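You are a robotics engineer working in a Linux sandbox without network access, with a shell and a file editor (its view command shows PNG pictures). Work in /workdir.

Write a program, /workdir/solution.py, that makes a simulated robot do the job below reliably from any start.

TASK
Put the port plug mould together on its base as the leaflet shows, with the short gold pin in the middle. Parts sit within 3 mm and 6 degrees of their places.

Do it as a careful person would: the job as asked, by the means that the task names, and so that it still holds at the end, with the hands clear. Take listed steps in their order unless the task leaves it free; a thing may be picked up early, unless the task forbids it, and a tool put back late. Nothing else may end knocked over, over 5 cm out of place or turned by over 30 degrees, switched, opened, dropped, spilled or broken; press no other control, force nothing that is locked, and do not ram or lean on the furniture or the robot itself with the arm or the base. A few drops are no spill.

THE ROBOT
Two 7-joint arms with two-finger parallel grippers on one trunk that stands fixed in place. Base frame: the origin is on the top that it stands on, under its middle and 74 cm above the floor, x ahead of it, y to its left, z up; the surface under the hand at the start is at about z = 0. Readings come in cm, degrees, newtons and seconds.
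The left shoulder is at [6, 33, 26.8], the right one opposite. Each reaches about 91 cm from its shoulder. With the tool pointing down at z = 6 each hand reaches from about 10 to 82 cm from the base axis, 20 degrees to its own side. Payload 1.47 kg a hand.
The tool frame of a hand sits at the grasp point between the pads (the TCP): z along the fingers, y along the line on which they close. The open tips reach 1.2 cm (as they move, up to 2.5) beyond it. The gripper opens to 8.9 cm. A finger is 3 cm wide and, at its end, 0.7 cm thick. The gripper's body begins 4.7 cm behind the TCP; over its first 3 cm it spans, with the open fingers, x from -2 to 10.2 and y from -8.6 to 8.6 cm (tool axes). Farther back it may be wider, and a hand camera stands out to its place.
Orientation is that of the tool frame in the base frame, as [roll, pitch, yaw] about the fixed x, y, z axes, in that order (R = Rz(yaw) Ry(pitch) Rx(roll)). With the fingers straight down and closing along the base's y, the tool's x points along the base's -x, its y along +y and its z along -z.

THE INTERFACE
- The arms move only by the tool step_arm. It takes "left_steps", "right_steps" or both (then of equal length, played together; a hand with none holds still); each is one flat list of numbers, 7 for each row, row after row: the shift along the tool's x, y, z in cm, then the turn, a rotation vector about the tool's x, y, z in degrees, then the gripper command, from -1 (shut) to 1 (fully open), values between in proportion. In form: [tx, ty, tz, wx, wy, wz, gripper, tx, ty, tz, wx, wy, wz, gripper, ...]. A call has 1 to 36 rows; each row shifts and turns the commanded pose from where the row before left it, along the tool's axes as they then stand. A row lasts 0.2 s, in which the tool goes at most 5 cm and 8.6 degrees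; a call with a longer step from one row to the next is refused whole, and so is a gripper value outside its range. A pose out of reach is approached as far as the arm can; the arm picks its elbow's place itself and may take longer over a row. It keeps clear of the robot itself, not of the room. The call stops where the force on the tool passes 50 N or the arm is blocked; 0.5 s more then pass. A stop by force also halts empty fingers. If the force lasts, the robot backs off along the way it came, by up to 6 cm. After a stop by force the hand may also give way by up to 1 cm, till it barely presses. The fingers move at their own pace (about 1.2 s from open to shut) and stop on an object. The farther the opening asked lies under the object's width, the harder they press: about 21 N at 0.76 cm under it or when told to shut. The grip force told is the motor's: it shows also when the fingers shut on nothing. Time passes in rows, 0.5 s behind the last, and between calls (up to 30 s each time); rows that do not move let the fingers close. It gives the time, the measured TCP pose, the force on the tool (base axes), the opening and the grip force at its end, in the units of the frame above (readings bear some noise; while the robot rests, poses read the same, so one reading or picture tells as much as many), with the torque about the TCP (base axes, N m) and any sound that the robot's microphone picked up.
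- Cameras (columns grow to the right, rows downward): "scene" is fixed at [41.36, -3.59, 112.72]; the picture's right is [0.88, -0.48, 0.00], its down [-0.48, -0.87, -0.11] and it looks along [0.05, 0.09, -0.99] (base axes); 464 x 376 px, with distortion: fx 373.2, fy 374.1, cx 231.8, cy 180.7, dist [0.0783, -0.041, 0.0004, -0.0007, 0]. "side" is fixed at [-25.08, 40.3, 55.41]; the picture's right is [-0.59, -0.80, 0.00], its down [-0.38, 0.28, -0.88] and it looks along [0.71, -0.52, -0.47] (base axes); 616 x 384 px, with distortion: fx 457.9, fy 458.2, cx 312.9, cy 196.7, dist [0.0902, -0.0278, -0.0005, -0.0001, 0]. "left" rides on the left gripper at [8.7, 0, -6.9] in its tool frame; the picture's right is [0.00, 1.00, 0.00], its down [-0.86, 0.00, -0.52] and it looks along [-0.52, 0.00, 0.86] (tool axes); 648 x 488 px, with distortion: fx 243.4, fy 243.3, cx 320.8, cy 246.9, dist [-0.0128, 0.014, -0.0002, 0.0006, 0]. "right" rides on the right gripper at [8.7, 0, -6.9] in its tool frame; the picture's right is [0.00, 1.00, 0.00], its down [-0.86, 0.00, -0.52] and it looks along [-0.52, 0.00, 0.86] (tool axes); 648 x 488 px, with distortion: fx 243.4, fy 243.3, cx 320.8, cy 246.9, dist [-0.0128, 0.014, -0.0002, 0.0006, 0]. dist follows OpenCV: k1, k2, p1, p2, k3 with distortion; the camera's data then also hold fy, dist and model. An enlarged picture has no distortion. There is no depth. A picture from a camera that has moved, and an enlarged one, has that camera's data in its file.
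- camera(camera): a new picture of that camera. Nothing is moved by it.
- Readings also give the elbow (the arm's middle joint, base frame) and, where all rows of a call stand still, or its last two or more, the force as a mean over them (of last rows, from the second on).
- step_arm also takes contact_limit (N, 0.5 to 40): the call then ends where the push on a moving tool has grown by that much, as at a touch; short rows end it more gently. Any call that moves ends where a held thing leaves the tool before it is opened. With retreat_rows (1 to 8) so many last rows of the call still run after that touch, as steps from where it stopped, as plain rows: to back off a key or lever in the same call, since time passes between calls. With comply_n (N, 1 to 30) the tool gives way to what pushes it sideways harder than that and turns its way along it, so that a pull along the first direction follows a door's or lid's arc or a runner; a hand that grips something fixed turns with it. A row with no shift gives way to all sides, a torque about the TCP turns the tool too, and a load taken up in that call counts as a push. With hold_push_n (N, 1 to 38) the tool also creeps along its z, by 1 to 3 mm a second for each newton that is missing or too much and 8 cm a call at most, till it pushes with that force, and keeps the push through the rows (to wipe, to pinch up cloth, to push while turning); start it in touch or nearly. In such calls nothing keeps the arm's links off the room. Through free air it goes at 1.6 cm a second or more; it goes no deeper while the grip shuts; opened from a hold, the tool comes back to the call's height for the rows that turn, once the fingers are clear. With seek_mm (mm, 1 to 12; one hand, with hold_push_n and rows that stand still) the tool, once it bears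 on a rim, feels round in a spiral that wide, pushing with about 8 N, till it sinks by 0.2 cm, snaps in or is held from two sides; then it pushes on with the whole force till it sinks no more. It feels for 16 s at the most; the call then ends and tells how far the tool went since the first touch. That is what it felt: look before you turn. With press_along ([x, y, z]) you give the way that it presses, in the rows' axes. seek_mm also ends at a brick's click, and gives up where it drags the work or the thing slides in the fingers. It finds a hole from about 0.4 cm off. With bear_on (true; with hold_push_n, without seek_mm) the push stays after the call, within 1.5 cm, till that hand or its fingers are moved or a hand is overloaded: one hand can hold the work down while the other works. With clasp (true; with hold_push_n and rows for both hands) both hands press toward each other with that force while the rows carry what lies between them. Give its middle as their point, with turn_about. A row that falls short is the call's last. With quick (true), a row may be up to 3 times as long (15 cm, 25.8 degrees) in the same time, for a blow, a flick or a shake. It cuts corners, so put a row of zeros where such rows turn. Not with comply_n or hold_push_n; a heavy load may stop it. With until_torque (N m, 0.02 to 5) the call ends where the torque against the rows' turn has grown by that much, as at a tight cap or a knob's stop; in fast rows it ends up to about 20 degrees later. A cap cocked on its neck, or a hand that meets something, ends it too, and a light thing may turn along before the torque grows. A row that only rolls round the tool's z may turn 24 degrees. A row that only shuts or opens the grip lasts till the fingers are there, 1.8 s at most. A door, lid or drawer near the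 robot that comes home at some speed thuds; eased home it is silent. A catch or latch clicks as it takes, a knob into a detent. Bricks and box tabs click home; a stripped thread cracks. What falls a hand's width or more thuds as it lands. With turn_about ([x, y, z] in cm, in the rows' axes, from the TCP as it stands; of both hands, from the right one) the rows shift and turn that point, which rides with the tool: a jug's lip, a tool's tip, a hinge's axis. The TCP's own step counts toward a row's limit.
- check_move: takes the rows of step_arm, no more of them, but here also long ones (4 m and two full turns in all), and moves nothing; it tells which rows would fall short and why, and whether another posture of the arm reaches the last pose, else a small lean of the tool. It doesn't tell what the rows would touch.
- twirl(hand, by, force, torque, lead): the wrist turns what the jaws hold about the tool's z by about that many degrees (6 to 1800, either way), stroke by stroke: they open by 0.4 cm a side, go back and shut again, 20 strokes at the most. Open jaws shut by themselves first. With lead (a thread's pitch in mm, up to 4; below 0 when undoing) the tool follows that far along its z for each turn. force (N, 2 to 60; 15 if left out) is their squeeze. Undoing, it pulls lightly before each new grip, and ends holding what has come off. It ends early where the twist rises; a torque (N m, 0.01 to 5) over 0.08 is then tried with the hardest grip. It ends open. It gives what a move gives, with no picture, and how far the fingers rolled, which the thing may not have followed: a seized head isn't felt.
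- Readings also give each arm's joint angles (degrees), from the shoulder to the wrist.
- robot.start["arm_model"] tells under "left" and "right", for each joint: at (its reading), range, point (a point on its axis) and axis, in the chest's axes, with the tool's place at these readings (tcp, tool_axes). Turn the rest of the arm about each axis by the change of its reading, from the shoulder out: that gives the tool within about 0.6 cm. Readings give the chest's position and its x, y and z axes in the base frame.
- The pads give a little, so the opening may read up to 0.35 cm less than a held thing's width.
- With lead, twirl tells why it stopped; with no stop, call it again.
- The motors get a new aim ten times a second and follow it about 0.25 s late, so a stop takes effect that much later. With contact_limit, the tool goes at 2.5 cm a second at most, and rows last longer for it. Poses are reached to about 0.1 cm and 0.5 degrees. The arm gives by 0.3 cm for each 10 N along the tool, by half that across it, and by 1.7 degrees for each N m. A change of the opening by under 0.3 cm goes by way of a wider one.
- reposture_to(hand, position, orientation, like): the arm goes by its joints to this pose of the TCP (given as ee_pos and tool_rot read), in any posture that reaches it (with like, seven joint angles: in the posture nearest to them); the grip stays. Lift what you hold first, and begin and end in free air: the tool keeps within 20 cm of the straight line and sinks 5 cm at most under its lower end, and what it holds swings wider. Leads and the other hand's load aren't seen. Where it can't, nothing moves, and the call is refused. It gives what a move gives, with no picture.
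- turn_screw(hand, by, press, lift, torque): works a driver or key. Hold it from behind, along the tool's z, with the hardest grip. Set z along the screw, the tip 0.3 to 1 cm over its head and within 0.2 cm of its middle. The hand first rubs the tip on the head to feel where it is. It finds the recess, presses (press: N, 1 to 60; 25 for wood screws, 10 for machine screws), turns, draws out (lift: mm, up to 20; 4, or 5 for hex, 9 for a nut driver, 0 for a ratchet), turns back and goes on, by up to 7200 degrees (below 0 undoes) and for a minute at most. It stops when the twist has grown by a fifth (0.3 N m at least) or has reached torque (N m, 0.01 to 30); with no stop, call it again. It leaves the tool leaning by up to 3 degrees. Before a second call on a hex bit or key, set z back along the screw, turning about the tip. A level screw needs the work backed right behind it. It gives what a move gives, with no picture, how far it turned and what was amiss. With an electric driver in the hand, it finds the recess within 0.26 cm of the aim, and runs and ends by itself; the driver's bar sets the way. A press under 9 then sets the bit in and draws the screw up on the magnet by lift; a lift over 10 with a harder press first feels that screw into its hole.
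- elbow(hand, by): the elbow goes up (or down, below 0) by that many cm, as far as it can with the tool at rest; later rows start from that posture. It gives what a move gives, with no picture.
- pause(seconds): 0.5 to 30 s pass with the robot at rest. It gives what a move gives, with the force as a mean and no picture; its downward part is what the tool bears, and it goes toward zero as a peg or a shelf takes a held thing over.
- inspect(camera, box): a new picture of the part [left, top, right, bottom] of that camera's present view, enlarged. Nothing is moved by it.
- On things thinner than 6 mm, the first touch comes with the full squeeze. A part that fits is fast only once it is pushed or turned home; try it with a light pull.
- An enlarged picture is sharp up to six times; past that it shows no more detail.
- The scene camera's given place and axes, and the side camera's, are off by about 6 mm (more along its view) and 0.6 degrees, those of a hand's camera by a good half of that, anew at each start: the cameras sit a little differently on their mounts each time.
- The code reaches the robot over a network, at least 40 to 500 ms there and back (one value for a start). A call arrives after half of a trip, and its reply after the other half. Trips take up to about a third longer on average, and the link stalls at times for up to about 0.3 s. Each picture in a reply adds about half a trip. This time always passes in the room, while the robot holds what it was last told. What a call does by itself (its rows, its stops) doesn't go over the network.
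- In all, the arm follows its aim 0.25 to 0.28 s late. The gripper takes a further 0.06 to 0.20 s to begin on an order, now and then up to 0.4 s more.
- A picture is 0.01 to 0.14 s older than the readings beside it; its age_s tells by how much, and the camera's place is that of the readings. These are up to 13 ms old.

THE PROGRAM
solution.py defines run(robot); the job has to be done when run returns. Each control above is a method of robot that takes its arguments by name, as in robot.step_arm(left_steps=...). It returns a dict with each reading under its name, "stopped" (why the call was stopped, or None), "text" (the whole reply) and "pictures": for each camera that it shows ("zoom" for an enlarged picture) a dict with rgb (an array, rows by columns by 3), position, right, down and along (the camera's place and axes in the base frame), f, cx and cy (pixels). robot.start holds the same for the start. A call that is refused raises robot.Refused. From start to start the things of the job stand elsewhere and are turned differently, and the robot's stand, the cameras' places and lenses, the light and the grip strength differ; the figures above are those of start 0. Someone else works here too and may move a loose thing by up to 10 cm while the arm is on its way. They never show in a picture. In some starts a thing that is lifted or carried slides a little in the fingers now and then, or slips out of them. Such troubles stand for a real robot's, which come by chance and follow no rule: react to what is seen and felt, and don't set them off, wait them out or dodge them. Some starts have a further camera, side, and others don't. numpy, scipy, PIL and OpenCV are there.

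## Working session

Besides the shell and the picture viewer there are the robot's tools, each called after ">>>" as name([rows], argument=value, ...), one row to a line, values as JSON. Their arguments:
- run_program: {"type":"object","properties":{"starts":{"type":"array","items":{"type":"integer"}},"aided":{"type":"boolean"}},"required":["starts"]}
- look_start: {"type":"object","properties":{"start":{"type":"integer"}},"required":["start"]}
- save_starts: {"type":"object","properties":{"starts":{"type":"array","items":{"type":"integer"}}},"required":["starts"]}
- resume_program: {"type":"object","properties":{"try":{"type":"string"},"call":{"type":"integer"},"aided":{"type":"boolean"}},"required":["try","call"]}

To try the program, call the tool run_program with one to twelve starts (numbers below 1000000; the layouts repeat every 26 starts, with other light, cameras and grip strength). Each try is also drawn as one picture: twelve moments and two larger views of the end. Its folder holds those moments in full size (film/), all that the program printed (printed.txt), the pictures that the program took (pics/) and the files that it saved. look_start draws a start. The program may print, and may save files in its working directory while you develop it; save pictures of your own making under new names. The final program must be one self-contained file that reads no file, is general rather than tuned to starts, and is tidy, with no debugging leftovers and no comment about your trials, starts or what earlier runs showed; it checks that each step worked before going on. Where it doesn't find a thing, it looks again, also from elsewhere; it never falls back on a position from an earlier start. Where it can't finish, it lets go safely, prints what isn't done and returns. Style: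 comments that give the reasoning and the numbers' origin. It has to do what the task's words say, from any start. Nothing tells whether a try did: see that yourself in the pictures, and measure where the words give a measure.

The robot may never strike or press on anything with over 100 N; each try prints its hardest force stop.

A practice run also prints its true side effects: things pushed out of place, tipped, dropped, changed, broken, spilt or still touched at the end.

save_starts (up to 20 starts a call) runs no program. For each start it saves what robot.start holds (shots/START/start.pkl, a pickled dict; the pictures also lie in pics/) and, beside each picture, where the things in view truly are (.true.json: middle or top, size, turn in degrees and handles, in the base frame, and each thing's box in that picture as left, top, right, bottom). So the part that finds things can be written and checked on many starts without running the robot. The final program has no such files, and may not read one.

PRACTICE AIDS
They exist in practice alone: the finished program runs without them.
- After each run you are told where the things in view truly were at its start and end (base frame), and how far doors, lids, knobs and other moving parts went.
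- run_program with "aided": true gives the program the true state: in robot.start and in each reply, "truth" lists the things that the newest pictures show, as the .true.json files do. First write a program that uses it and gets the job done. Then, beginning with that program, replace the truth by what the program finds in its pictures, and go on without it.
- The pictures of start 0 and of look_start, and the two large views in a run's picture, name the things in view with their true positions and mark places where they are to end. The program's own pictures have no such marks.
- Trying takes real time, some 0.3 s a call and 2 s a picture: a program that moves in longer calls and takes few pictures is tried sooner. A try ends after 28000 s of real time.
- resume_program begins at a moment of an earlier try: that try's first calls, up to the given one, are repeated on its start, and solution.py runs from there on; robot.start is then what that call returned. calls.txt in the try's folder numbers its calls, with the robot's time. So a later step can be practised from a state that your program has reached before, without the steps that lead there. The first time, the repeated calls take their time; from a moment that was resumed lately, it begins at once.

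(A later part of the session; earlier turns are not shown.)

```bash
cd /workdir; cat src/35_hunt.py src/50_rig.py
```

```text
# ---------------------------------------------------------------------------
# Finding a part that has fallen, and may rest in any way, in pictures from several sides
# ---------------------------------------------------------------------------

EDGE_WAYS = 8    # edges are told apart by their direction, in so many steps over half a turn


def evenly(points, count, weights=None):
    weights = np.cumsum(np.ones(len(points)) if weights is None else weights)
    return points[np.searchsorted(weights, (np.arange(count) + 0.5) / count * weights[-1])]


@functools.cache
def aspects(kind):
    """How a kind looks from 200 sides. Gives the sides, and for each one points about the part's middle:
    36 on its edges, the same a little along those edges, 12 within its outline and 16 just outside it.
    """
    index = np.arange(200) + 0.5
    up = 1 - index / 100
    # The golden angle spreads them evenly over the sphere.
    sides = np.column_stack([np.sqrt(1 - up ** 2) * np.cos(2.4 * index), np.sqrt(1 - up ** 2) * np.sin(2.4 * index), up])
    shape, middle = kind.shape, kind.middle
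    skin = np.random.default_rng(0).permutation(shape.skin()) - middle
    halo, points = skin * (1 + 0.45 / np.abs(skin).max(0)), []
    for eye in middle + 30 * sides:
        places, along = shape.edges(eye)
        spans = np.minimum(length(places - np.roll(places, 1, 0)), 0.5) * ~shape.hides(places, eye, -0.02)
        edges = evenly(np.hstack([places - middle, along]), 36, spans)
        clear = ~shape.hides(eye + 2 * (middle + halo - eye), eye, 0.12)
        points.append(np.vstack([edges[:, :3], edges[:, :3] + 0.1 * edges[:, 3:], evenly(skin, 12) * 0.8, evenly(halo, 16, clear)]))
    return sides.astype(np.float32), np.array(points, np.float32)


class Traces:
    """What one view shows that the known things don't account for. What lies behind the masks is left out."""

    def __init__(self, view, known, masks=()):
        self.view, self.covers = view, []
        gx, gy = view.slopes()
        steepest = (gx ** 2 + gy ** 2).argmax(2)[..., None]
        gx, gy = (np.take_along_axis(slope, steepest, 2)[..., 0] for slope in (gx, gy))
        edges = cv2.Canny((10 * gx).astype(np.int16), (10 * gy).astype(np.int16), 25, 45, L2gradient=True) > 0
        ways = self._way(-gy, gx)
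        accounted = np.zeros((EDGE_WAYS, *edges.shape), np.uint8)
        for thing in known:
            _, pixels, normals = outline(thing, view, [other for other in known if other is not thing])
            along = normals[:, ::-1] * (-1, 1) * 0.25 * view.zoom_at(thing.pose[:3, 3])
            for pixel, step, way in zip(pixels, along, self._way(*along.T)):
                for near in (way - 1, way, way + 1):
                    cv2.line(accounted[near % EDGE_WAYS], *np.rint([pixel - step, pixel + step]).astype(int).tolist(), 1, 4)
            self.covers.append((thing.kind, self._cover(thing)))
        edges &= ~np.take_along_axis(accounted, ways[None], 0)[0].astype(bool)
        # For each direction, how many pixels away the nearest such edge is.
        self.gaps = np.array([cv2.distanceTransform((~(edges & (np.abs(wrapped(ways - way, EDGE_WAYS)) <= 1))).astype(np.uint8),
                                                    cv2.DIST_L2, 3) for way in range(EDGE_WAYS)])
        self.blind = view.covered() | view.behind(masks)

    @staticmethod
    def _way(dx, dy):
        return np.rint(np.arctan2(dy, dx) * (EDGE_WAYS / np.pi)).astype(int) % EDGE_WAYS

    def _cover(self, thing):
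        """The pixels that a thing's solids take up."""
        cover, shape = np.zeros(self.view.rgb.shape[:2], np.uint8), thing.shape
        for corners in np.split(shape.corners(), np.cumsum([8] * len(shape.boxes) + [24] * len(shape.rods))[:-1]):
            pixels = np.clip(self.view.project(moved(thing.pose, corners))[0], -1e4, 1e4)
            cv2.fillConvexPoly(cover, cv2.convexHull(np.rint(pixels).astype(np.int32)), 1)
        return cv2.dilate(cover, np.ones((3, 3), np.uint8)) > 0

    def patches(self, kind):
        """How much each pixel speaks for a part of this kind if it is within its outline, and against it if just outside.

        It has to have the kind's colours, and says less where a known thing may be the cause.
        """
        patches = np.array([[name in kind.colours] * 2 for name in COLOURS], np.float32)[self.view.colours()]
        for other, cover in self.covers:
            if set(other.colours) & set(kind.colours) or {other.colours[0], kind.colours[0]} <= set(METAL):
                patches[cover] = np.minimum(patches[cover], (0.5, 0.1))
        patches[self.blind] = 0.3, 0.1
        return patches

    def rate(self, kind, patches, turns, middles, slack):
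        """How well the view agrees with each pose, up to 2: for edges within the slack (cm), and for a patch of colour."""
        view, (sides, points) = self.view, aspects(kind)
        points = points[(np.einsum("nij,ni->nj", turns, view.eye - middles).astype(np.float32) @ sides.T).argmax(1)]
        axes = view.pose[:3, :3]
        local = points @ (axes.T @ turns).transpose(0, 2, 1).astype(np.float32) + ((middles - view.eye) @ axes).astype(np.float32)[:, None]
        zooms = view.f / np.maximum(local[..., 2], 1)
        x, y = (local[..., i] * zooms + np.float32(view.centre[i]) for i in (0, 1))
        ways = self._way(x[:, 36:72] - x[:, :36], y[:, 36:72] - y[:, :36])
        inside = (x > 0) & (y > 0) & (x < view.size[0] - 1) & (y < view.size[1] - 1)
        x, y = (x * inside + 0.5).astype(int), (y * inside + 0.5).astype(int)
        near = np.maximum(1 - self.gaps[ways, y[:, :36], x[:, :36]] / (slack * zooms[:, :36]), 0)
        near = np.where(inside[:, :36] & ~self.blind[y[:, :36], x[:, :36]], near, 0.3)
        colour = np.where(inside[:, 72:, None], patches[y[:, 72:], x[:, 72:]], (0.3, 0.1))
        return near.mean(1) + colour[:, :12, 0].mean(1) - colour[:, 12:, 1].mean(1)


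def hunt(kind, traces, floors, chance):
    """The few poses of a part that agree best with the traces, with their ratings. floors are points that it may rest on."""
    patches = [trace.patches(kind) for trace in traces]

    def rate(turns, middles, slack):
        return np.mean([trace.rate(kind, patch, turns, middles, slack) for trace, patch in zip(traces, patches)], 0)

    def jolted(turns, radians):
        return Rotation.from_rotvec(chance.normal(size=(len(turns), 3)) * radians).as_matrix() @ turns

    # Random guesses first: in one of the ways that it can rest, and every other one leaning on something.
    size, guesses = kind.size, []
    for _ in range(12):
        rests = np.array(kind.rests)[chance.integers(len(kind.rests), size=3000)]
        leaning = chance.integers(2, size=(3000, 1))
        turns = jolted(Rotation.from_euler("z", chance.uniform(0, 7, (3000, 1))).as_matrix() @ rests[:, :3, :3], 0.25 * leaning)
        middles = floors[chance.integers(len(floors), size=3000)]
        middles[:, 2] -= (turns[:, 2] @ (kind.shape.corners() - kind.middle).T).min(1)
        rating = rate(turns, middles, 0.4 + 0.1 * size)
        guesses += [(turns[i], middles[i]) for i in np.argsort(-rating)[:16]]
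    # Then each of the best is bettered by trial, in ever smaller steps, while the poorer ones drop out.
    turns, middles = map(np.array, zip(*guesses))
    for scale in 0.8 ** np.arange(14):
        count, step = len(turns), (0.2 + 0.08 * size) * scale
        moves = np.tile(np.linspace(0, 1.4, 16), count)[:, None]
        turns = jolted(np.repeat(turns, 16, 0), 1.5 * step / size * moves)
        middles = np.repeat(middles, 16, 0) + chance.normal(size=(16 * count, 3)) * step * moves
        rating = rate(turns, middles, 0.15 + step).reshape(count, 16)
        kept = np.argsort(-rating.max(1))[:max(int(0.85 * count), 30)]
        best = 16 * kept + rating[kept].argmax(1)
        turns, middles, rating = turns[best], middles[best], rating.ravel()[best]
    found = []
    for turned, middle, rated in zip(turns, middles, rating):
        pose = frame(turned, middle) @ shift(*-kind.middle)
        if len(found) < 4 and all(length((pose - other)[:3, 3]) > 0.5 or pose[:3, 2] @ other[:3, 2] < 0.95 for other, _ in found):
            found.append((pose, rated))
    return found


def floors_among(known, places, reach):
    """The level places, on the table and raised to the tops of the known things within reach of them."""
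    floors = [places]
    for thing in known:
        for top in (BASE_TOP, PILLAR_TOP) if thing.kind is BASE else (thing.heights().max(),):
            floors.append(places[thing.distance(places + (0, 0, top)) < reach] + (0, 0, top))
    return np.vstack(floors)


def best_guess(kind, views, known, point, reach, chance):
    """The likeliest part of this kind within reach of the point, and its merit: true ones have 1.2 to 2, false ones less."""
    traces, guesses = [Traces(view, known) for view in views], []
    places = point * (1, 1, 0) + grid(spaced(-reach, reach, 0.3), spaced(-reach, reach, 0.3), [0])
    for rough, _ in hunt(kind, traces, floors_among(known, places, 0.9 * kind.radius), chance):
        middle = moved(rough, kind.middle)
        # A part looks much the same end for end, so both ways are fitted.
        for pose in (rough, rough @ shift(z=kind.height) @ turn("x", 180)):
            found = fit(Thing(kind.shape, pose), views, freedom(0.3, 0.3, 5, 5), known, about=shift(*middle))
            part = Part(kind, kind.squared(found.pose))
            part.foot = max(part.heights().min(), 0)
            guesses.append((found.share, part))
            # Most parts rest squarely on something, so such a pose counts for more.
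            rest = kind.rests[part.rest]
            pose = flat(*part.middle[:2], yaw_of(part.pose @ inverse(rest))) @ rest
            foot = part.middle[2] - moved(rest, kind.middle)[2]
            for floor in floors_among(known, part.middle[None] * (1, 1, 0), 0.2)[:, 2]:
                if part.slant < 20 and abs(floor - foot) < 0.5:
                    found = fit(Thing(kind.shape, shift(z=floor) @ pose), views, freedom(xy=0.3, yaw=5), known, about=shift(*middle))
                    guesses.append((found.share + 0.15, Part(kind, found.pose, floor)))
    turns, middles = np.array([part.pose[:3, :3] for _, part in guesses]), np.array([part.middle for _, part in guesses])
    ratings = np.mean([trace.rate(kind, trace.patches(kind), turns, middles, 0.25) for trace in traces], 0)
    taken = [thing.middle for thing in known if thing.kind is kind]
    merits = [(share + rating / 2) * all(length(part.middle - other) > 0.7 for other in taken)
              for (share, part), rating in zip(guesses, ratings)]
    return way_up(guesses[np.argmax(merits)][1], views, known), max(merits)


# ---------------------------------------------------------------------------
# The robot's controls, in terms of poses
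# ---------------------------------------------------------------------------

class Setback(Exception):
    """A step didn't work out; the job takes a fresh look and tries it again."""


class Stuck(Exception):
    """There is nothing more to try."""


class Rig:
    def __init__(self, robot):
        self.robot, self.now = robot, robot.start
        self.chains = {hand: Chain(robot.start, hand) for hand in HANDS}
        self.aims = {hand: self.tool(hand) for hand in HANDS}
        self.samples = dict.fromkeys(HANDS, 1)    # how many readings the aim is known from
        self.rested = robot.start    # the last reply that came from a pause
        self.openings = dict.fromkeys(HANDS, FULL_OPENING)
        self.screens = [Thing(MAST)]    # fixed things that stand in the cameras' way
        self.mounts = {camera: np.eye(4) for camera in robot.start["pictures"]}
        self.first = {camera: View(picture, np.eye(4), self._blockers(camera))
                      for camera, picture in robot.start["pictures"].items()}
        self.lenses = {hand: inverse(self.tool(hand)) @ self.first[hand].told for hand in HANDS}

    def tool(self, hand):
        return frame(Rotation.from_euler("xyz", self.now[hand + "_tool_rot"], degrees=True).as_matrix(),
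                     self.now[hand + "_ee_pos"])

    def posture(self, hand):
        return np.array(self.now[hand + "_joint angles"], float)

    def width(self, hand):
        return float(np.clip(self.now[hand + "_gripper_width"], 0, FULL_OPENING))

    def body(self, hand, shape=gripper):
        """The arm and its hand as things."""
        chain = self.chains[hand]
        balls = np.column_stack([chain.balls(self.posture(hand)[None])[0], chain.radii])
        return [Thing(Shape(balls=balls)), Thing(shape(self.width(hand)), self.tool(hand))]

    def _blockers(self, camera):
        return self.screens + [thing for hand in HANDS
                               for thing in self.body(hand, fingers_and_nose if hand == camera else gripper)]

    def look(self, camera, points=None):
        """A new picture: the whole view, or one enlarged round these points (None if they are out of sight)."""
        first = self.first[camera]
        if self.now is not self.rested:
            self.rest()
        # A picture's own data put a hand's camera up to 1.5 mm from where the readings do. The arm is
        # commanded by the readings, so those are what count.
        told = self.tool(camera) @ self.lenses[camera] if camera in HANDS else first.told
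        if points is None:
            picture = self.robot.camera(camera=camera)["pictures"][camera]
        else:
            local = moved(inverse(told @ self.mounts[camera]), points)
            pixels = first.f * local[:, :2] / np.maximum(local[:, 2:], 1) + first.centre
            if not ((local[:, 2] > 1) & (pixels > 0).all(1) & (pixels < first.size).all(1)).any():
                return None
            low, high = np.clip([pixels.min(0), pixels.max(0)], 0, first.size)
            # Pictures are sharp up to six times.
            size = first.size * np.clip(((high - low + 12) / first.size).max(), 1 / 6, 0.98)
            corner = np.clip((low + high - size) / 2, 0, first.size - size)
            box = [int(n) for n in (*corner, *(corner + size))]
            picture = self.robot.inspect(camera=camera, box=box)["pictures"]["zoom"]
        return View(picture, self.mounts[camera], self._blockers(camera), first.wood[:2], told)

    def look_at(self, camera, *things, border=1.0):
        corners = np.vstack([moved(thing.pose, thing.shape.corners()) for thing in things])
        return self.look(camera, (corners[:, None] + grid([-border, border], [-border, border], [0])).reshape(-1, 3))

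    def rest(self):
        """Lets the arm settle, and takes new readings."""
        self.now = self.rested = self.robot.pause(seconds=0.5)

    def felt(self, hand):
        """The force on the resting hand, as a mean over half a second."""
        self.rest()
        return np.array(self.now[hand + "_force"], float)

    def rows(self, hand, poses, **options):
        """Takes the aim through these poses, one to a row. Gives why the arm stopped, or None."""
        command = 2 * self.openings[hand] / FULL_OPENING - 1
        for at in range(0, len(poses), 36):
            way, numbers = [self.aims[hand], *poses[at:at + 36]], []
            for before, after in zip(way, way[1:]):
                step = inverse(before) @ after
                numbers += [*step[:3, 3], *twist(step), command]
            self.now = self.robot.step_arm(**{hand + "_steps": [float(n) for n in numbers]}, **options)
            tool, stop = self.tool(hand), self.now["stopped"]
            short = length(way[-1][:3, 3] - tool[:3, 3]) > 0.6
            if "on the row's line" in self.now["text"]:
                # After a touch the aim stays on the way, as far along as the tool got.
                fine = [a + (b - a) * share for a, b in zip(way, way[1:]) for share in np.linspace(0, 1, 21)]
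                nearest = min(fine, key=lambda pose: length(pose[:3, 3] - tool[:3, 3]))
                self.aims[hand] = frame(Rotation.from_matrix(nearest[:3, :3]).as_matrix(), nearest[:3, 3])
            elif stop or short or set(options) - {"contact_limit"}:
                self.aims[hand], self.samples[hand] = tool, 0
            else:
                self.aims[hand] = way[-1]
            if stop or short:
                return stop or "the hand fell short"
        return None

    def line(self, hand, goal, pace=2.5, **options):
        """Moves straight to the goal, at about pace cm a row; a fast move sets off and ends gently."""
        start = self.aims[hand]
        way = np.append(goal[:3, 3] - start[:3, 3], np.radians(twist(goal @ inverse(start))))
        count = math.ceil(max(length(way[:3]) / pace, math.degrees(length(way[3:])) / 6, 1))
        steps = [0.3, 0.6] + [1] * (count - 1) + [0.6, 0.3] if count > 1 and pace > 1 else [1] * count
        shares = np.cumsum(steps) / np.sum(steps)
        return self.rows(hand, [nudged(start, way * share, start[:3, 3]) for share in shares], **options)

    def sample(self, hand):
        """Learns from the free hand's pose where its aim is.

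        The joints go in steps, which put the hand some 0.5 mm off its aim at random; so one reading counts only in part.
        """
        self.samples[hand] = min(self.samples[hand] + 1, 5)
        tool, aim = self.tool(hand), self.aims[hand]
        error = np.append((tool - aim)[:3, 3], np.radians(twist(tool @ inverse(aim))))
        self.aims[hand] = nudged(aim, error / self.samples[hand], aim[:3, 3])

    def open(self, hand, opening):
        """Opens or shuts the fingers; a row that does only that lasts till they are there."""
        self.openings[hand] = min(opening, FULL_OPENING)
        self.rows(hand, [self.aims[hand]])

    def swing(self, hand, goal, pieces=1):
        """A straight joint move, cut into pieces that reposture_to takes as they are. Gives why it stopped, or None."""
        chain, start = self.chains[hand], self.posture(hand)
        for count in range(pieces, 9):
            places = chain.tools(np.linspace(start, goal, 8 * count + 1))[:, :3, 3]
            arcs = [places[8 * i:8 * i + 9] for i in range(count)]
            # It picks another way if the tool would stray 20 cm from the line or sink 5 cm under its lower end.
            if all(length(arc - np.linspace(arc[0], arc[-1], 9)).max() < 12
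                   and arc[:, 2].min() > arc[::8, 2].min() - 3 for arc in arcs):
                break
        for posture in np.linspace(start, goal, count + 1)[1:]:
            tool = chain.tools(posture[None])[0]
            try:
                self.now = self.robot.reposture_to(
                    hand=hand, position=tool[:3, 3].tolist(), like=posture.tolist(),
                    orientation=Rotation.from_matrix(tool[:3, :3]).as_euler("xyz", degrees=True).tolist())
            except self.robot.Refused as refusal:
                if pieces == 1:
                    return self.swing(hand, goal, min(3 * count, 8))
                chain.refuse(posture)
                return str(refusal)
            if self.now["stopped"]:
                self.aims[hand], self.samples[hand] = self.tool(hand), 0
                return self.now["stopped"]
            self.aims[hand], self.samples[hand] = tool, 3
        return None
```

```bash
cd /workdir; cat src/40_plan.py
```

```text
# ---------------------------------------------------------------------------
# Planning: ways for one arm that keep clear of the room, the robot and the parts
# ---------------------------------------------------------------------------

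DOWN = turn("y", 180)
CARRY_HEIGHT = 14.5     # loads and finger tips travel 3 cm over the pillars
TIP_CLEARANCE = 0.18    # between the finger tips and what a part rests on: the arm's error in height
FALL = 0.4              # how far over the table a squat part may be let go
BENT = 33               # degrees of the fourth joint; at 23 the arm is straight and can't be steered


class Space:
    """What one arm must keep clear of. Its gaps are what is left over the margins, in cm."""

    def __init__(self, chain, table, room, other_arm, things):
        self.chain, self.to_table = chain, inverse(table)
        self.room, self.other_arm = room, other_arm
        self.mould = Thing(Shape([(-10, 10, -5, 5, 0, 13)]), table)
        self.tall = [thing for thing in things if moved(thing.pose, thing.shape.corners())[:, 2].max() > 5]
        self.loose = np.vstack([moved(thing.pose, thing.shape.skin()) for thing in things])
        # The margins stand for what is not known of the places: of the mast, the leaflet and the other arm.
        balls = [np.insert(moved(thing.pose, thing.shape.skin()), 3, 0.5 if thing.shape is MAST else 1.2, axis=1)
                 for thing in room]
        balls += [MAST.balls + (0, 0, 0, 1.2), other_arm[0].shape.balls + (0, 0, 0, 3)]
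        balls.append(np.insert(moved(other_arm[1].pose, other_arm[1].shape.corners()), 3, 5, axis=1))
        self.balls = np.vstack(balls)

    def _walls(self, points):
        local = moved(self.to_table, points)
        return np.minimum(TABLE_HIGH[1] - local[..., 1], local[..., 0] - TABLE_LOW[0])

    def arm_gaps(self, postures, hand):
        link, radii = self.chain.link_of, self.chain.radii
        centres = self.chain.balls(postures)
        moving = centres[:, link >= 2]
        gaps = [self._walls(moving) - 1.5, moving[..., 2] - 6, self.mould.distance(moving) - 1.5]
        gaps += [thing.distance(moving) - 1.5 for thing in self.room + self.tall]
        gaps += [thing.distance(moving) - 3 for thing in self.other_arm]
        gaps = (np.min(gaps, 0) - radii[link >= 2]).min(1)
        # The wrist and the hand against the same arm's foot and shoulder.
        near, far = link <= 2, link >= 5
        apart = length(centres[:, near, None] - centres[:, None, far]) - radii[near, None] - radii[far]
        tools = self.chain.tools(postures)
        to_hand = hand.distance((centres[:, link <= 3] - tools[:, None, :3, 3]) @ tools[:, :3, :3]) - radii[link <= 3]
        return np.min([gaps, apart.min((1, 2)) - 1, to_hand.min(1) - 1.5], 0)

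    def hand_gaps(self, tools, hand, margin):
        """The margin is the one to keep from the parts. Gaps over 2 cm all read 2."""
        corners = hand.corners()
        placed = corners @ tools[:, :3, :3].transpose(0, 2, 1) + tools[:, None, :3, 3]
        gaps = np.minimum(self._walls(placed).min(1) - 1.5, 2)
        # The tips may come close to the table, so it only counts once they would touch.
        gaps[placed[..., 2].min(1) < 0.1] = -1
        balls = np.vstack([self.balls, np.insert(self.loose, 3, margin, axis=1)])
        reach = balls[:, 3:] + 2
        within = ((balls[:, :3] > placed.min((0, 1)) - reach) & (balls[:, :3] < placed.max((0, 1)) + reach)).all(1)
        balls, reach = balls[within], reach[within]
        for i, tool in enumerate(tools):
            local = (balls[:, :3] - tool[:3, 3]) @ tool[:3, :3]
            close = ((local > corners.min(0) - reach) & (local < corners.max(0) + reach)).all(1)
            if close.any():
                gaps[i] = min(gaps[i], (hand.distance(local[close]) - balls[close, 3]).min())
        return gaps

    def allowed(self, postures):
        """Which postures are well away from those that the controller has turned down."""
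        return (np.abs(postures[:, None] - self.chain.refused).max(2) > 6).all(1)

    def route(self, start, goal, hand, chance):
        """Postures to pass, with straight joint moves between them; None if there is no way."""
        ends = np.array([start, goal])
        # An end that is already inside a margin only asks that the way gets no worse than that.
        arm_floor = min(0, self.arm_gaps(ends, hand).min() - 0.2)
        hand_floor = min(0, self.hand_gaps(self.chain.tools(ends), hand, 2).min() - 0.2)
        lowest = min(CARRY_HEIGHT - 1, self._lowest(ends, hand).min() - 0.5)

        def free(postures):
            good = (self._lowest(postures, hand) > lowest) & (self.arm_gaps(postures, hand) > arm_floor)
            good &= self.allowed(postures) & (postures[:, 3] > BENT) | (np.abs(postures - start).max(1) < 12)
            if good.any():
                good[good] = self.hand_gaps(self.chain.tools(postures[good]), hand, 2) > hand_floor
            return good

        def advance(a, b):
            """How far a straight move from a gets toward b."""
            way = np.linspace(a, b, 3 + int(np.abs((b - a) * JOINT_SWEEP).sum() / 3))
            for at in range(1, len(way), 12):
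                good = free(way[at:at + 12])
                if not good.all():
                    return way[max(at + good.argmin() - 2, 0)], False
            return b, True

        def shortened(way):
            """The way without its start, and without every posture that it can do without."""
            kept, at = [], 0
            while at < len(way) - 1:
                at = next(i for i in range(len(way) - 1, at, -1) if i == at + 1 or advance(way[at], way[i])[1])
                kept.append(way[at])
            return kept

        # Mostly the straight way does, or one with the upper arm raised a little at its ends.
        for lift in np.outer((0, 5, 12, 22), (0, -1, 0, 0, 0, 0, 0)):
            way = [start, start + lift, goal + lift, goal]
            if all(advance(a, b)[1] for a, b in zip(way, way[1:])):
                return shortened(way)
        # Else a tree grows from each end, by turns toward a random posture and toward the other, till they meet.
        trees, low, high = ([[start]], [[goal]]), self.chain.range[:, 0] + 12, self.chain.range[:, 1] - 12
        mine = [start]
        for count in range(300):
            other = min(trees[1 - count % 2], key=lambda way: length((way[-1] - mine[-1]) * JOINT_SWEEP))
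            end, met = advance(other[-1], mine[-1])
            if met:
                return shortened(other + mine[::-1] if count % 2 else mine + other[::-1])
            trees[1 - count % 2].append(other + [end])
            spread = chance.normal(size=7) * JOINT_SPREAD * chance.uniform(0.3, 1 + count / 100)
            via = np.clip(start + chance.random() * (goal - start) + spread, low, high)
            near = min(trees[1 - count % 2], key=lambda way: length((way[-1] - via) * JOINT_SWEEP))
            mine = near + [advance(near[-1], via)[0]]
            trees[1 - count % 2].append(mine)
        return None

    def _lowest(self, postures, hand):
        tools = self.chain.tools(postures)
        return (tools[:, 2, :3] @ hand.corners().T).min(1) + tools[:, 2, 3]

    def postures(self, tools, hand, now, chance=None):
        """Postures that reach the tool poses, as (cost, which pose, posture), the best first.

        They are plain elbow-up ones; with chance, any that random guesses lead to.
        """
        if not len(tools):
            return []
        if chance is None:
            which = np.tile(np.arange(len(tools)), 7)
            guesses = self.chain.guesses(tools[which], np.repeat((0, 20, -20, 45, -45, 75, -75), len(tools)))
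        else:
            which = np.arange(400) % len(tools)
            guesses = self.chain.guesses(tools[which], 0) + chance.normal(size=(400, 7)) * (35, 25, 50, 20, 80, 40, 60)
        found, good = self.chain.solve(tools[which], guesses, swivel=chance is not None)
        # The wrist is straight at 0 of its sixth joint.
        good &= self.allowed(found) & (found[:, 3] > BENT + 3) & (np.abs(found[:, 5]) > 12) & (np.abs(found[:, ::2]).max(1) < 155)
        if not good.any():
            return []
        found, which = found[good], which[good]
        gaps = self.arm_gaps(found, hand)
        costs = (np.abs(found[:, 2]) / 40 + np.abs(found[:, 4]) / 120 + np.maximum(np.abs(found[:, 6]) - 100, 0) / 25
                 + np.maximum(55 - found[:, 3], 0) / 10 + np.maximum(found[:, 3] - 155, 0) / 10
                 + np.maximum(3 - gaps, 0) + np.abs((found - now) * JOINT_SWEEP).sum(1) / 150)
        return [(costs[i], which[i], found[i]) for i in np.argsort(costs) if gaps[i] > 0]

    def follow(self, posture, tools, hand):
        """The posture after the tool has passed these poses, or None if the arm can't or would touch."""
        way = [posture]
        for tool in tools:
            found, good = self.chain.solve(tool[None], [way[-1]])
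            if not good[0] or found[0, 3] < BENT:
                return None
            way.append(found[0])
        way = np.array(way)
        return way[-1] if self.arm_gaps(way, hand).min() > 0 and self.allowed(way).all() else None


# Roughly how far each joint swings the hand, in cm for a degree; and how widely to try it for a way round.
JOINT_SWEEP = np.array([1.0, 1.0, 0.7, 0.8, 0.4, 0.4, 0.2])
JOINT_SPREAD = np.array([20, 20, 25, 25, 20, 20, 30])


class Hold:
    """A part's pose in the tool frame, and its width between the pads."""

    def __init__(self, kind, pose, width):
        self.kind, self.pose, self.width = kind, pose, width

    def tool(self, pose):
        """Where the tool is when the part is at that pose."""
        return pose @ inverse(self.pose)

    def laden(self, hand):
        """The hand's shape with a box round the part."""
        corners = moved(self.pose, self.kind.shape.corners())
        return Shape(np.vstack([hand.boxes, [np.column_stack([corners.min(0), corners.max(0)])]]))


def pad_points(tool, width):
    return moved(tool, grid(spaced(-1.6, 1.6, 0.1), [0], finger_tips(width) - spaced(0, 4, 0.1)))


def standing_hold(kind, tilt, width, yaw):
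    """A hold on a standing part, evenly about its middle. The hand leans by tilt, its camera upward."""
    tool = turn("z", yaw) @ DOWN @ turn("y", tilt)
    pad = pad_points(tool, width)
    # A leaning pad touches with a corner only, so it goes deeper where the part allows.
    deepest = max(kind.height - kind.bite - abs(tilt) / 45 * (kind is not INSERT), TIP_CLEARANCE)
    rise = deepest - pad[:, 2].min()
    touching = pad[pad[:, 2] + rise <= kind.height]
    return Hold(kind, inverse(shift(*-touching[:, :2].mean(0), rise) @ tool), width)


def corner_hold(kind, tilt):
    """A hold with the pads' upper corners, which keeps the hand farthest from what stands behind the part."""
    tool = DOWN @ turn("y", tilt)
    # The pads' ends cross the part's axis at this height, 0.6 cm or more from their corners.
    crossing = kind.height - kind.bite * math.cos(math.radians(tilt)) ** 2
    along = min(2.6, (crossing - TIP_CLEARANCE) / math.sin(math.radians(abs(tilt))))
    point = moved(tool, (math.copysign(along - 1.6, tilt), 0, finger_tips(kind.width)))
    return Hold(kind, inverse(shift(*-point) @ shift(z=crossing) @ tool), kind.width)


def pressing_hold(kind, tilt):
    """The finger tips set on a flat part's top, 3.2 cm apart: that suits the ring as well as the plates."""
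    tool = DOWN @ turn("y", tilt)
    point = moved(tool, (-1.6 * np.sign(tilt), 0, finger_tips(3.2)))
    spot = Kind("spot", Shape(rods=[(0, 0, 0.1, 0, kind.height)]), ())
    return Hold(spot, inverse(shift(*-point) @ shift(z=kind.height) @ tool), 3.2)


def holds(kind):
    """The ways to hold a standing part, in groups from the surest to the least sure."""
    # The spacer block is also narrow enough along the mould's long way.
    ways = [(kind.width, 0)] + [(2.6, 90), (2.6, 270)] * (kind is SPACER)
    groups = [[standing_hold(kind, tilt, *way) for tilt in tilts for way in ways]
              for tilts in ((0,), (15, -15), (30, -30), (45,), (60,))]
    return groups + [[corner_hold(kind, tilt) for tilt in (-22, -32, 37)]] * kind.round


def profile(kind, axis):
    """A part as pads see it that close along one of its axes: points halfway between them, its width at each,
    and whether a pad can bear there. A round part offers only the line along its side, or the middle of its end.
    """
    rods, extent = kind.shape.rods, np.ptp(kind.shape.corners(), axis=0)
    if kind.round and axis == 1:
        points = grid(np.linspace(-1, 1, 11) * kind.radius, [0], spaced(0, extent[2], 0.05))
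        radii = (rods[:, 2] * (rods[:, 3] <= points[:, 2:]) * (points[:, 2:] <= rods[:, 4])).max(1)
        return points, 2 * np.sqrt(np.maximum(radii ** 2 - points[:, 0] ** 2, 0)), points[:, 0] == 0
    half = np.where(np.arange(3) == axis, 0, 0.2 if kind.round else extent / 2)
    points = kind.middle + grid(*[spaced(-size, size, 0.2) for size in half])
    return points, np.full(len(points), kind.height if axis == 2 else extent[axis]), np.full(len(points), True)


def pinches(kind, start, end, across, tilt, step, lifts):
    """Holds in which a part can be taken from one rest and set down in another, each with its merit.

    The pads close along across, one of the part's axes, and the hand leans by tilt at the start. The holds are
    step apart along the pads, whose tips stay higher by one of the lifts than the table would allow at the end.
    """
    points, widths, bearing = profile(kind, int(np.abs(across).argmax()))
    down = across * (across @ start[2, :3]) - start[2, :3]
    down /= length(down)
    tool = frame(np.column_stack([cross(across, down), across, down]), kind.middle) @ turn("y", tilt)
    if widths.max() > FULL_OPENING - 1 or lean_of(end @ tool) < 180 - 72:
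        return
    x, _, z = moved(inverse(tool), points).T
    hand = gripper(widths.max() + 1).corners() - (0, 0, finger_tips(widths.max() + 1))
    for along, lift in itertools.product(spaced(-4.8, 4.8, step), lifts):
        # The tips go as deep as the table allows in both rests, while the part stays 1.5 cm from the palm.
        deep = min(z[np.abs(x - along) < 3].min(initial=9) + 5.5,
                   *[(moved(rest @ tool @ shift(along), hand)[:, 2].min() - TIP_CLEARANCE - rise) / -(rest @ tool)[2, 2]
                     for rest, rise in ((start, max(lift, 0)), (end, lift))])
        outside = np.max([np.abs(x - along) - 1.6, z - deep, deep - 4 - z], 0)
        # The pads meet the widest piece that they cover or nearly cover, and give by 1 mm each.
        touching = bearing & (outside < 0) & (widths > widths[outside < 0.12].max(initial=0) - 0.2)
        if touching.sum() > 5 and outside[touching].min() < -0.15:
            span, width = math.hypot(np.ptp(x[touching]), np.ptp(z[touching])), widths[touching].max()
            # Held far from its middle, a heavy part would swing.
            merit = min(span, 1.5) - abs(lift) / 2 - 0.02 * (1 + kind.radius) * math.hypot(x[touching].mean(), z[touching].mean())
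            yield merit, Hold(kind, inverse(tool @ shift(along, 0, deep - finger_tips(width))), width)


def level_axes(kind, *rests):
    """The part's axes along which pads can close, and are about level, in all these rests."""
    return [sign * axis for axis in np.eye(3)[[1, 0, 2]] for sign in (1, -1)
            if max(abs(axis @ rest[2, :3]) for rest in rests) < 0.3 and not (kind.round and axis[0])]


@functools.cache
def turning_holds(kind, rest):
    """The rest that is a quarter turn nearer to standing, and the holds that lead there, the handiest first."""
    start = kind.rests[rest]
    # A squat part may be let go a little over the table, which lets the pads take more of it.
    lifts = (0, -FALL) if kind.round and kind.height < 3 else (0,)
    # A plate that stands on end leaves room for the hand only if that leans well away from it.
    tilts = (45, -45, 50, -40) if kind.radius > 4 else (60, -30, 66, -36, 50, -22)
    for index, end in enumerate(kind.rests):
        found = [max(pinches(kind, start, end, across, tilt, 0.1, lifts), key=lambda pair: pair[0], default=None)
                 for tilt in tilts for across in level_axes(kind, start, end) if abs(start[2, :3] @ end[2, :3]) < 0.5]
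        if any(found):
            return index, [pair[1] for pair in found if pair]
    return rest, []


@functools.cache
def rescue_holds(kind, rest):
    """Many holds for taking a part out of a tight place and setting it down as it is, the firmest first."""
    rest = kind.rests[rest]
    found = [(merit - abs(tilt) / 150, hold) for tilt in (0, 15, -15, 30, -30, 45, 58, 70) for across in level_axes(kind, rest)
             for merit, hold in pinches(kind, rest, rest, across, tilt, 0.6, (0, 0.3, 0.9))]
    return [hold for _, hold in sorted(found, key=lambda pair: -pair[0])]


class Visit:
    """A checked way for a hand to a part's pose: to the posture, straight to the knee, then down.

    high and knee are shifts from where the way ends; at the knee the finger tips are just over the part.
    """

    def __init__(self, cost, hand, pose, hold, opening, posture, high, knee):
        self.cost, self.hand, self.pose, self.hold, self.opening = cost, hand, pose, hold, opening
        self.posture, self.high, self.knee = posture, high, knee


def best_visit(space, hand, now, poses, hold, margin=0.25, plays=(0.75, 0.45), chance=None, plumb=False):
    """The best of the part's poses at which this hand can take it up or set it down, or None.

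    plays are the gaps to try between each open pad and the part.
    """
    best = None
    poses, tools = np.array(poses), np.array([hold.tool(pose) for pose in poses])
    within = length(tools[:, :3, 3] - WRIST * tools[:, :3, 2] - space.chain.shoulder) < WRIST_REACH
    if not within.any():
        return None
    poses, tools = poses[within], tools[within]
    shut = space.hand_gaps(tools, gripper(hold.width), margin)
    for play in plays:
        opening = min(hold.width + 2 * play, FULL_OPENING)
        shape = gripper(opening)
        gaps = np.minimum(shut, space.hand_gaps(tools, shape, margin))
        free = np.flatnonzero(gaps > 0)
        options = [(cost + 2 * max(1 - gaps[free[i]], 0) + 4 * (plays[0] - play), free[i], posture)
                   for cost, i, posture in space.postures(tools[free], shape, now, chance)]
        for cost, i, posture in sorted(options, key=lambda option: option[0])[:20]:
            if best and cost > best.cost:
                break
            for knee, high in ways_up(tools[i], hold, space.mould.pose[:2, 3])[:1 if plumb else None]:
                line = np.array([shift(*offset) @ tools[i] for offset in (knee / 2, *np.linspace(knee, high, 13))])
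                # Straight up, a part stays within its own outline; on a slant it needs checking.
                swept = hold.laden(shape) if (high - knee)[:2].any() else shape
                # Nor may the hand graze the part itself, as it could a tall one.
                own = moved(hold.pose, hold.kind.shape.skin()) - (spaced(0, 1, 0.25)[:, None, None] * knee) @ tools[i][:3, :3]
                if hold.kind.size > 5 and lean_of(poses[i]) > 45 and shape.distance(own).min() < 0.1:
                    break
                top = space.follow(posture, line[1::4], shape)
                if top is not None and space.hand_gaps(line, swept, margin).min() > 0:
                    best = Visit(cost, hand, poses[i], hold, opening, top, high, knee)
                    break
    return best


def ways_up(tool, hold, middle):
    """Knees and ends of ways up to carrying height: plumb, or slanting toward the table's middle or the wrist."""
    heights = moved(tool @ hold.pose, hold.kind.shape.corners())[:, 2]
    tips = moved(tool, gripper(hold.width).corners())[:, 2].min()
    # Pads that lean sideways must leave the part along their own faces.
    up = (0, 0, 1) - tool[:3, 1] * tool[2, 1] * (abs(tool[2, 1]) > 0.12)
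    knee = up / up[2] * (heights.max() + 1 - tips)
    rise = max(CARRY_HEIGHT - min(tips, heights.min()), knee[2] + 2, 5)
    inward, back = middle - tool[:2, 3], -tool[:2, 2]
    slants = [np.zeros(2)]
    if length(back) > 0.1:
        slants += [back * 0.6, back * 1.3]
    if length(inward) > 20:
        slants += [turn("z", aside)[:2, :2] @ inward / length(inward) * share
                   for aside, share in ((0, 0.3), (0, 0.8), (0, 1.6), (35, 1.2), (-35, 1.2))]
    return [(knee, np.append(knee[:2] + slant * (rise - knee[2]), rise)) for slant in slants]
```

```bash
cd /workdir; cat src/60_scene.py
```

```text
# ---------------------------------------------------------------------------
# Knowing where everything is, and getting about in it
# ---------------------------------------------------------------------------

# Upper arm upright, hand high and turned a little inward: clear of the wall and of the other arm's work.
PARKED = np.array([15.0, 0, 0, 55, 0, 115, 0])
# The most telling colours and the largest things first, so that their likes aren't taken for smaller ones.
LOOSE_KINDS = (RACK, CAVITY, COVER, RETAINER, CORE, EJECTOR, SPACER, RING, BUSH, INSERT, SPRING)
PINS = (GOLD_PIN, STEEL_PIN)


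class Scene:
    def __init__(self, robot):
        self.rig = Rig(robot)
        self.chance = np.random.default_rng(0)
        self.base = Part(BASE, None)
        self.room = []
        self.loose, self.placed = [], []
        self.hand = None                 # the one at work; the other is parked
        self.held = self.hold = None     # the part in it, and how it sits there
        self.lost = {}                   # where each kind of part has lately gone missing
        self.came_by = dict.fromkeys(HANDS, [])    # the postures that each arm passed on its last way

    @property
    def table(self):
        """The base's pose, with y toward the wall."""
        return self.base.pose

    def things(self, *but):
        return [thing for thing in [self.base] + self.placed + self.loose if thing not in but]

    def forget(self, *parts):
        self.loose = [part for part in self.loose if part not in parts]

    def rebase(self, pose):
        """Takes a new measure of the base; what has been placed on it goes along."""
        change = pose @ inverse(self.table)
        for part in [self.base] + self.placed:
            part.pose = change @ part.pose

    # -- getting about ------------------------------------------------------

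    def space(self, hand, *but, other_parked=False):
        other = HANDS[hand == "left"]
        body = self.rig.body(other)
        if other_parked:
            chain = self.rig.chains[other]
            body = [Thing(Shape(balls=np.column_stack([chain.balls(PARKED[None])[0], chain.radii]))),
                    Thing(gripper(FULL_OPENING), chain.tools(PARKED[None])[0])]
        return Space(self.rig.chains[hand], self.table, self.room, body, self.things(*but))

    def travel(self, hand, posture):
        """Takes the arm to a posture by a checked way, with the other arm parked."""
        if posture is not PARKED:
            self.park(HANDS[hand == "left"])
            self.hand = hand
        shape = gripper(self.rig.width(hand))
        if self.held and hand == self.hand:
            shape = self.hold.laden(shape)
        space, back = self.space(hand), self.came_by[hand][::-1]
        route = space.route(self.rig.posture(hand), posture, shape, self.chance)
        if route is None and back:
            # The way into a tight place is also a way out of it.
            route = space.route(back[-1], posture, shape, self.chance)
            route = route and back + route
        if route is None:
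            self.rig.chains[hand].refuse(posture)
            raise Setback(f"no way for the {hand} arm")
        self.came_by[hand] = []
        for via in route:
            self.came_by[hand].append(self.rig.posture(hand))
            stop = self.rig.swing(hand, via)
            if stop:
                raise Setback(stop)

    def park(self, hand):
        if length(self.rig.tool(hand)[:3, 3] - self.rig.chains[hand].tools(PARKED[None])[0, :3, 3]) > 3:
            self.travel(hand, PARKED)

    def aim_camera(self, hand, point, distance, stances):
        """Brings the hand's camera to look at the point, from the best of the stances (heading, tilt).

        At heading 0 the camera is on the hand's far side; at tilt 31 it looks straight down. Gives whether one of them could be reached.
        """
        rig = self.rig
        away = point - rig.chains[hand].shoulder
        tools = []
        for heading, tilt in stances:
            tool = turn("z", math.degrees(math.atan2(away[1], away[0])) + 180 + heading) @ DOWN @ turn("y", tilt)
            lens = tool @ rig.lenses[hand]
            tools.append(shift(*(point - distance * lens[:3, 2] - lens[:3, 3])) @ tool)
        tools, shape = np.array(tools), gripper(rig.width(hand))
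        space = self.space(hand, other_parked=True)
        tools = tools[space.hand_gaps(tools, shape, 2) > 0]
        options = space.postures(tools, shape, rig.posture(hand))
        try:
            if options:
                self.travel(hand, options[0][2])
        except Setback:
            return False
        return bool(options)

    # -- the fixed things ---------------------------------------------------

    def find_room(self):
        """Finds the base and the leaflet; the wall and the table's edges follow from them."""
        rig = self.rig
        views = rig.first
        for attempt in range(3):
            found = [(settle(BASE, pose, view), camera) for camera, view in views.items()
                     for pose in spots(BASE, view, (10, -50), (90, 50), 3)]
            # The hand cameras are nearer and better placed than the fixed ones, so they come first.
            found = [(f.share + (camera in HANDS), f.pose) for f, camera in found if f.share > 0.6 and f.count > 180]
            base = max(found, key=lambda f: f[0])[1] if found else None
            leaflet = None if base is None else find_leaflet(base, [views[c] for c in views if c != "side"])
            if leaflet is not None:
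                self.base.pose = base if (inverse(base) @ leaflet)[1, 3] > 0 else base @ turn("z", 180)
                self.room = [Thing(LEAFLET, leaflet @ LEAFLET_STANCE), Thing(LEAFLET_FOOT, leaflet), Thing(MAST)]
                rig.screens = self.room
                return
            # Nothing is known of the room yet, but straight up is free, and gives a wider view.
            for hand in HANDS:
                rig.line(hand, shift(z=6) @ rig.aims[hand])
            views = {camera: rig.look(camera) for camera in views}
        raise Setback("the base and the leaflet are not to be seen")

    def calibrate(self, hand):
        """Finds how the hand's camera really sits, from the base seen from all round.

        Turning the hand shows the camera's offset; leaning it and changing the distance show its tilt.
        """
        rig, views = self.rig, []
        self.park(HANDS[hand == "left"])
        rig.open(hand, FULL_OPENING)
        for aside in (0, 25):
            for heading, tilt, distance in ((-110, 0, 27), (-55, -25, 36), (0, 0, 25), (0, 20, 38), (55, -25, 26), (110, 0, 34)):
                stances = [(heading + aside + change, tilt) for change in (0, -20, 20)]
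                if self.aim_camera(hand, moved(self.table, (0, 0, 4)), distance, stances):
                    views.append(rig.look_at(hand, self.base))
            # Good fits bear out 0.74 of the edges and more.
            found = len(views) > 3 and fit_mount(self.table, views, rig.mounts[hand], self.loose)
            if found and found.share > 0.62:
                return self.rebase(found.pose)
        raise Setback(f"the {hand} camera could not be calibrated")

    # -- the loose things ---------------------------------------------------

    def missing(self):
        """The kinds of which some part is not accounted for."""
        known = [part.kind for part in self.loose + self.placed + [self.held] if part]
        wanted = [RACK] + [step.kind for step in STEPS]
        return [kind for kind in LOOSE_KINDS + PINS if known.count(kind) < wanted.count(kind)]

    def on_table(self, place):
        local = moved(inverse(self.table), place)[..., :2]
        return (local > TABLE_LOW).all(-1) & (local < TABLE_HIGH).all(-1)

    def overlaps(self, part, depth=0.4):
        skin = moved(part.pose, part.shape.skin())
        return any(thing.distance(skin).min() < -depth or thing.distance(part.middle[None])[0] < 0
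                   for thing in self.things(part) + self.room)

    def bears_out(self, part, found, view):
        """Whether the view shows the part there. True fits have 0.7 and more of their edges, false ones under 0.5."""
        return found.share > 0.6 and found.count > 20 and colour_share(part, view, self.things(part)) > 0.35

    def spot_parts(self, camera, wide=None):
        """Looks for the missing parts from where the camera is: the whole view first, then each likely spot closely."""
        if self.missing():
            wide = wide or self.rig.look(camera)
        for kind in self.missing():
            # Pins stand in the rack only.
            if kind not in PINS:
                self.spot_kind(camera, wide, kind)
        self.spot_pins(camera)

    def spot_kind(self, camera, wide, kind):
        corners = moved(self.table, grid(*zip(TABLE_LOW, TABLE_HIGH), [0]))[:, :2]
        for rough in spots(kind, wide, corners.min(0), corners.max(0), 12):
            middle = np.append(Part(kind, rough).middle[:2], 0.3)
            if kind not in self.missing():
                return
            if not self.on_table(middle) or any(t.distance(middle[None])[0] < 0.3 for t in self.things() + self.room):
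                continue
            view = self.rig.look_at(camera, Thing(kind.shape, rough), border=3)
            if view is not None:
                # A small patch of colour tells little of a part's heading.
                found = settle(kind, rough, view, self.things(), swing=15 if kind.radius > 4 else 90)
                part = Part(kind, found.pose)
                if self.bears_out(part, found, view) and not self.overlaps(part):
                    self.loose.append(part)

    def spot_pins(self, camera):
        rack = next((part for part in self.loose if part.kind is RACK), None)
        if rack is None or not set(PINS) & set(self.missing()) or not self.refit(camera, rack):
            return
        for x, y in RACK_HOLES:
            pose = rack.pose @ shift(x, y, RACK_FLOOR)
            if any(length(part.pose[:3, 3] - pose[:3, 3]) < 1 for part in self.loose):
                continue
            view = self.rig.look_at(camera, Thing(STEEL_PIN.shape, pose))
            for kind in PINS:
                if view is not None and kind in self.missing():
                    found = settle(kind, pose, view, self.things(), radius=0.4)
                    part = Part(kind, found.pose, RACK_FLOOR)
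                    if self.bears_out(part, found, view):
                        self.loose.append(part)
                        break

    def refit(self, camera, part):
        """Looks closely at a loose part. Gives whether it is there, or None if the view can't tell; if gone, it is forgotten."""
        others = self.things(part)
        view = self.rig.look_at(camera, part)
        if view is None or len(outline(part, view, others)[0]) <= 20:
            return None
        if part.fallen:
            # It has been measured from all sides, which one view may better but can't overrule.
            found = fit(Thing(part.shape, part.resting()), [view], freedom(xy=0.15, yaw=1), others, 0.2, shift(*part.middle))
        else:
            found = settle(part.kind, part.resting(), view, others, radius=0.8, swing=3)
        if found.share > 0.55:
            part.pose = found.pose
            return True
        return None if part.fallen else self.lose(part)

    def lose(self, part):
        self.lost[part.kind] = part.middle
        self.forget(part, *[pin for pin in self.loose if part.kind is RACK and pin.foot == RACK_FLOOR])
        return False

    def check_round(self, hand, place):
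        """Makes sure that the parts round a place are still where they were; one may have been moved by 10 cm."""
        wide = self.rig.look(hand)
        for part in list(self.loose):
            others = self.things(part)
            if part.distance(place[None])[0] < 20 and len(outline(part, wide, others)[0]) > 20:
                found = fit(part, [wide], freedom(xy=0.2, yaw=1), others)
                if not self.bears_out(Part(part.kind, found.pose), found, wide):
                    self.refit(hand, part)
        known = len(self.loose)
        self.spot_parts(hand, wide)
        for part in self.loose[known:]:
            if part.distance(place[None])[0] < 15:
                raise Setback(f"the {part.kind.name} has turned up in a new place")

    def look_round(self, point, distance, stances):
        """Aims the camera of the hand at work, or else the other's. Gives whether one of them got there."""
        return any(self.aim_camera(hand, point, distance, list(stances)) for hand in sorted(HANDS, key=lambda h: h != self.hand))

    def views_round(self, point, reach):
        """Four pictures of all within reach of a point: from three sides and from above, or, far out, from the near side."""
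        corners = point + grid([-reach, reach], [-reach, reach], [0])
        sides = [(range(heading - 30, heading + 31, 15), (0, -15, 15)) for heading in (-100, 0, 100)]
        sides += [(range(-90, 91, 30), (28,))] + [(range(heading - 15, heading + 16, 15), (50, 65)) for heading in (-50, 50, 0)]
        views = (self.rig.look(self.hand, corners) for side in sides if self.look_round(point, 28, list(itertools.product(*side))))
        return list(itertools.islice(filter(None, views), 4))

    def inspect(self, part):
        """Looks closely from all sides where a part is thought to be, and takes it as it shows there. Gives whether it does."""
        views = self.views_round(part.middle, part.kind.size + 1.5)
        found, merit = best_guess(part.kind, views, self.things(part), part.middle, 2, self.chance) if views else (None, 0)
        if views: log('EXAMINE close', part.kind.name, _p(found.pose), f'{merit:.2f}', len(views), 'foot', found.foot)
        if merit > 1.15:
            self.forget(part)
            self.loose.append(found)
        return merit > 1.15

    def examine(self, point):
        """Looks for the missing parts round a place, however they may have come to rest: widely, then each closely."""
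        views = self.views_round(point, 11)
        for kind in self.missing():
            while views and kind in self.missing():
                part, merit = best_guess(kind, views, self.things(), point, 11, self.chance)
                log('EXAMINE wide', kind.name, _p(part.pose), f'{merit:.2f}', len(views))
                if merit < 0.88 or not self.inspect(part):
                    break

    def odd_spot(self, kind, wide, examined, near=None):
        """Where the view shows something unknown that is like the kind, away from the places examined; or None.

        With near, only within 30 cm of that place.
        """
        # The table's edges and the plates under the arms look much like bare metal parts.
        plates = Shape(rods=[(*chain.shoulder[:2], 12.5, 0, 2) for chain in self.rig.chains.values()] + [(0, 0, 6, 0, 2)])
        traces = Traces(wide, self.things(), [Thing(BEYOND, self.table), Thing(plates)])
        places = moved(self.table, grid(*[spaced(low, high, 0.4) for low, high in zip(TABLE_LOW, TABLE_HIGH)], [0.5]))
        pixels, inside = wide.project(places)
        x, y = pixels[inside].astype(int).T
        places = places[inside][traces.patches(kind)[y, x, 0] == 1]
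        for other in examined:
            places = places[length(places - other) > 8]
        places = places if near is None else places[length(places - near) < 30]
        if len(places):
            pose, rating = hunt(kind, [traces], places * (1, 1, 0), self.chance)[0]
            log('ODD', kind.name, _p(pose), f'{rating:.2f}')
            if rating > 0.8:
                return moved(pose, kind.middle)
        return None

    def overviews(self, distance, tilts, first=None):
        """Wide views from over the table's middle and its ends, then round the mast, which hides much; or from first outward."""
        stations = [*moved(self.table, [(0, 5, 0), (30, 0, 0), (-30, 0, 0), (40, 20, 0), (-40, 20, 0), (40, -20, 0),
                                        (-40, -20, 0)]), *np.array([(8, 0, 0), (0, 12, 0), (0, -12, 0)])]
        if first is not None:
            stations = sorted(stations + [first], key=lambda station: length(station - first))
        for station in stations:
            if self.look_round(station, distance, list(itertools.product(range(-120, 121, 30), tilts))):
                yield self.rig.look(self.hand)

    def survey(self):
        """Looks over the table till every part is found."""
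        for wide in itertools.chain(self.overviews(48, (-25, -10)), self.overviews(40, (15, 30, 45))):
            self.spot_parts(self.hand, wide)
            if not self.missing():
                return

    def search(self, kind):
        """Looks for a part that may have fallen: first where it went missing, then all over, then again from aslant."""
        first = self.lost.pop(kind) * (1, 1, 0) if kind in self.lost else None
        examined = []

        def clues(wide):
            if first is not None:
                yield from (self.odd_spot(kind, wide, examined, first), first, self.table[:3, 3])
            yield self.odd_spot(kind, wide, examined)

        for wide in itertools.chain(self.overviews(42, (15, 30, 45), first), self.overviews(34, (-15, 0), first)):
            known = list(self.loose)
            self.spot_parts(self.hand, wide)
            # One view can't be trusted to tell which way up a part has landed.
            for part in [part for part in self.loose if part not in known and part.kind not in (RACK, *PINS)]:
                self.inspect(part)
            for point in clues(wide) if kind in self.missing() else ():
                if point is not None and all(length(point * (1, 1, 0) - other) > 6 for other in examined):
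                    examined.append(point * (1, 1, 0))
                    self.examine(point * (1, 1, 0) + (0, 0, 2))
                    if kind not in self.missing():
                        break
            if kind not in self.missing():
                return
```

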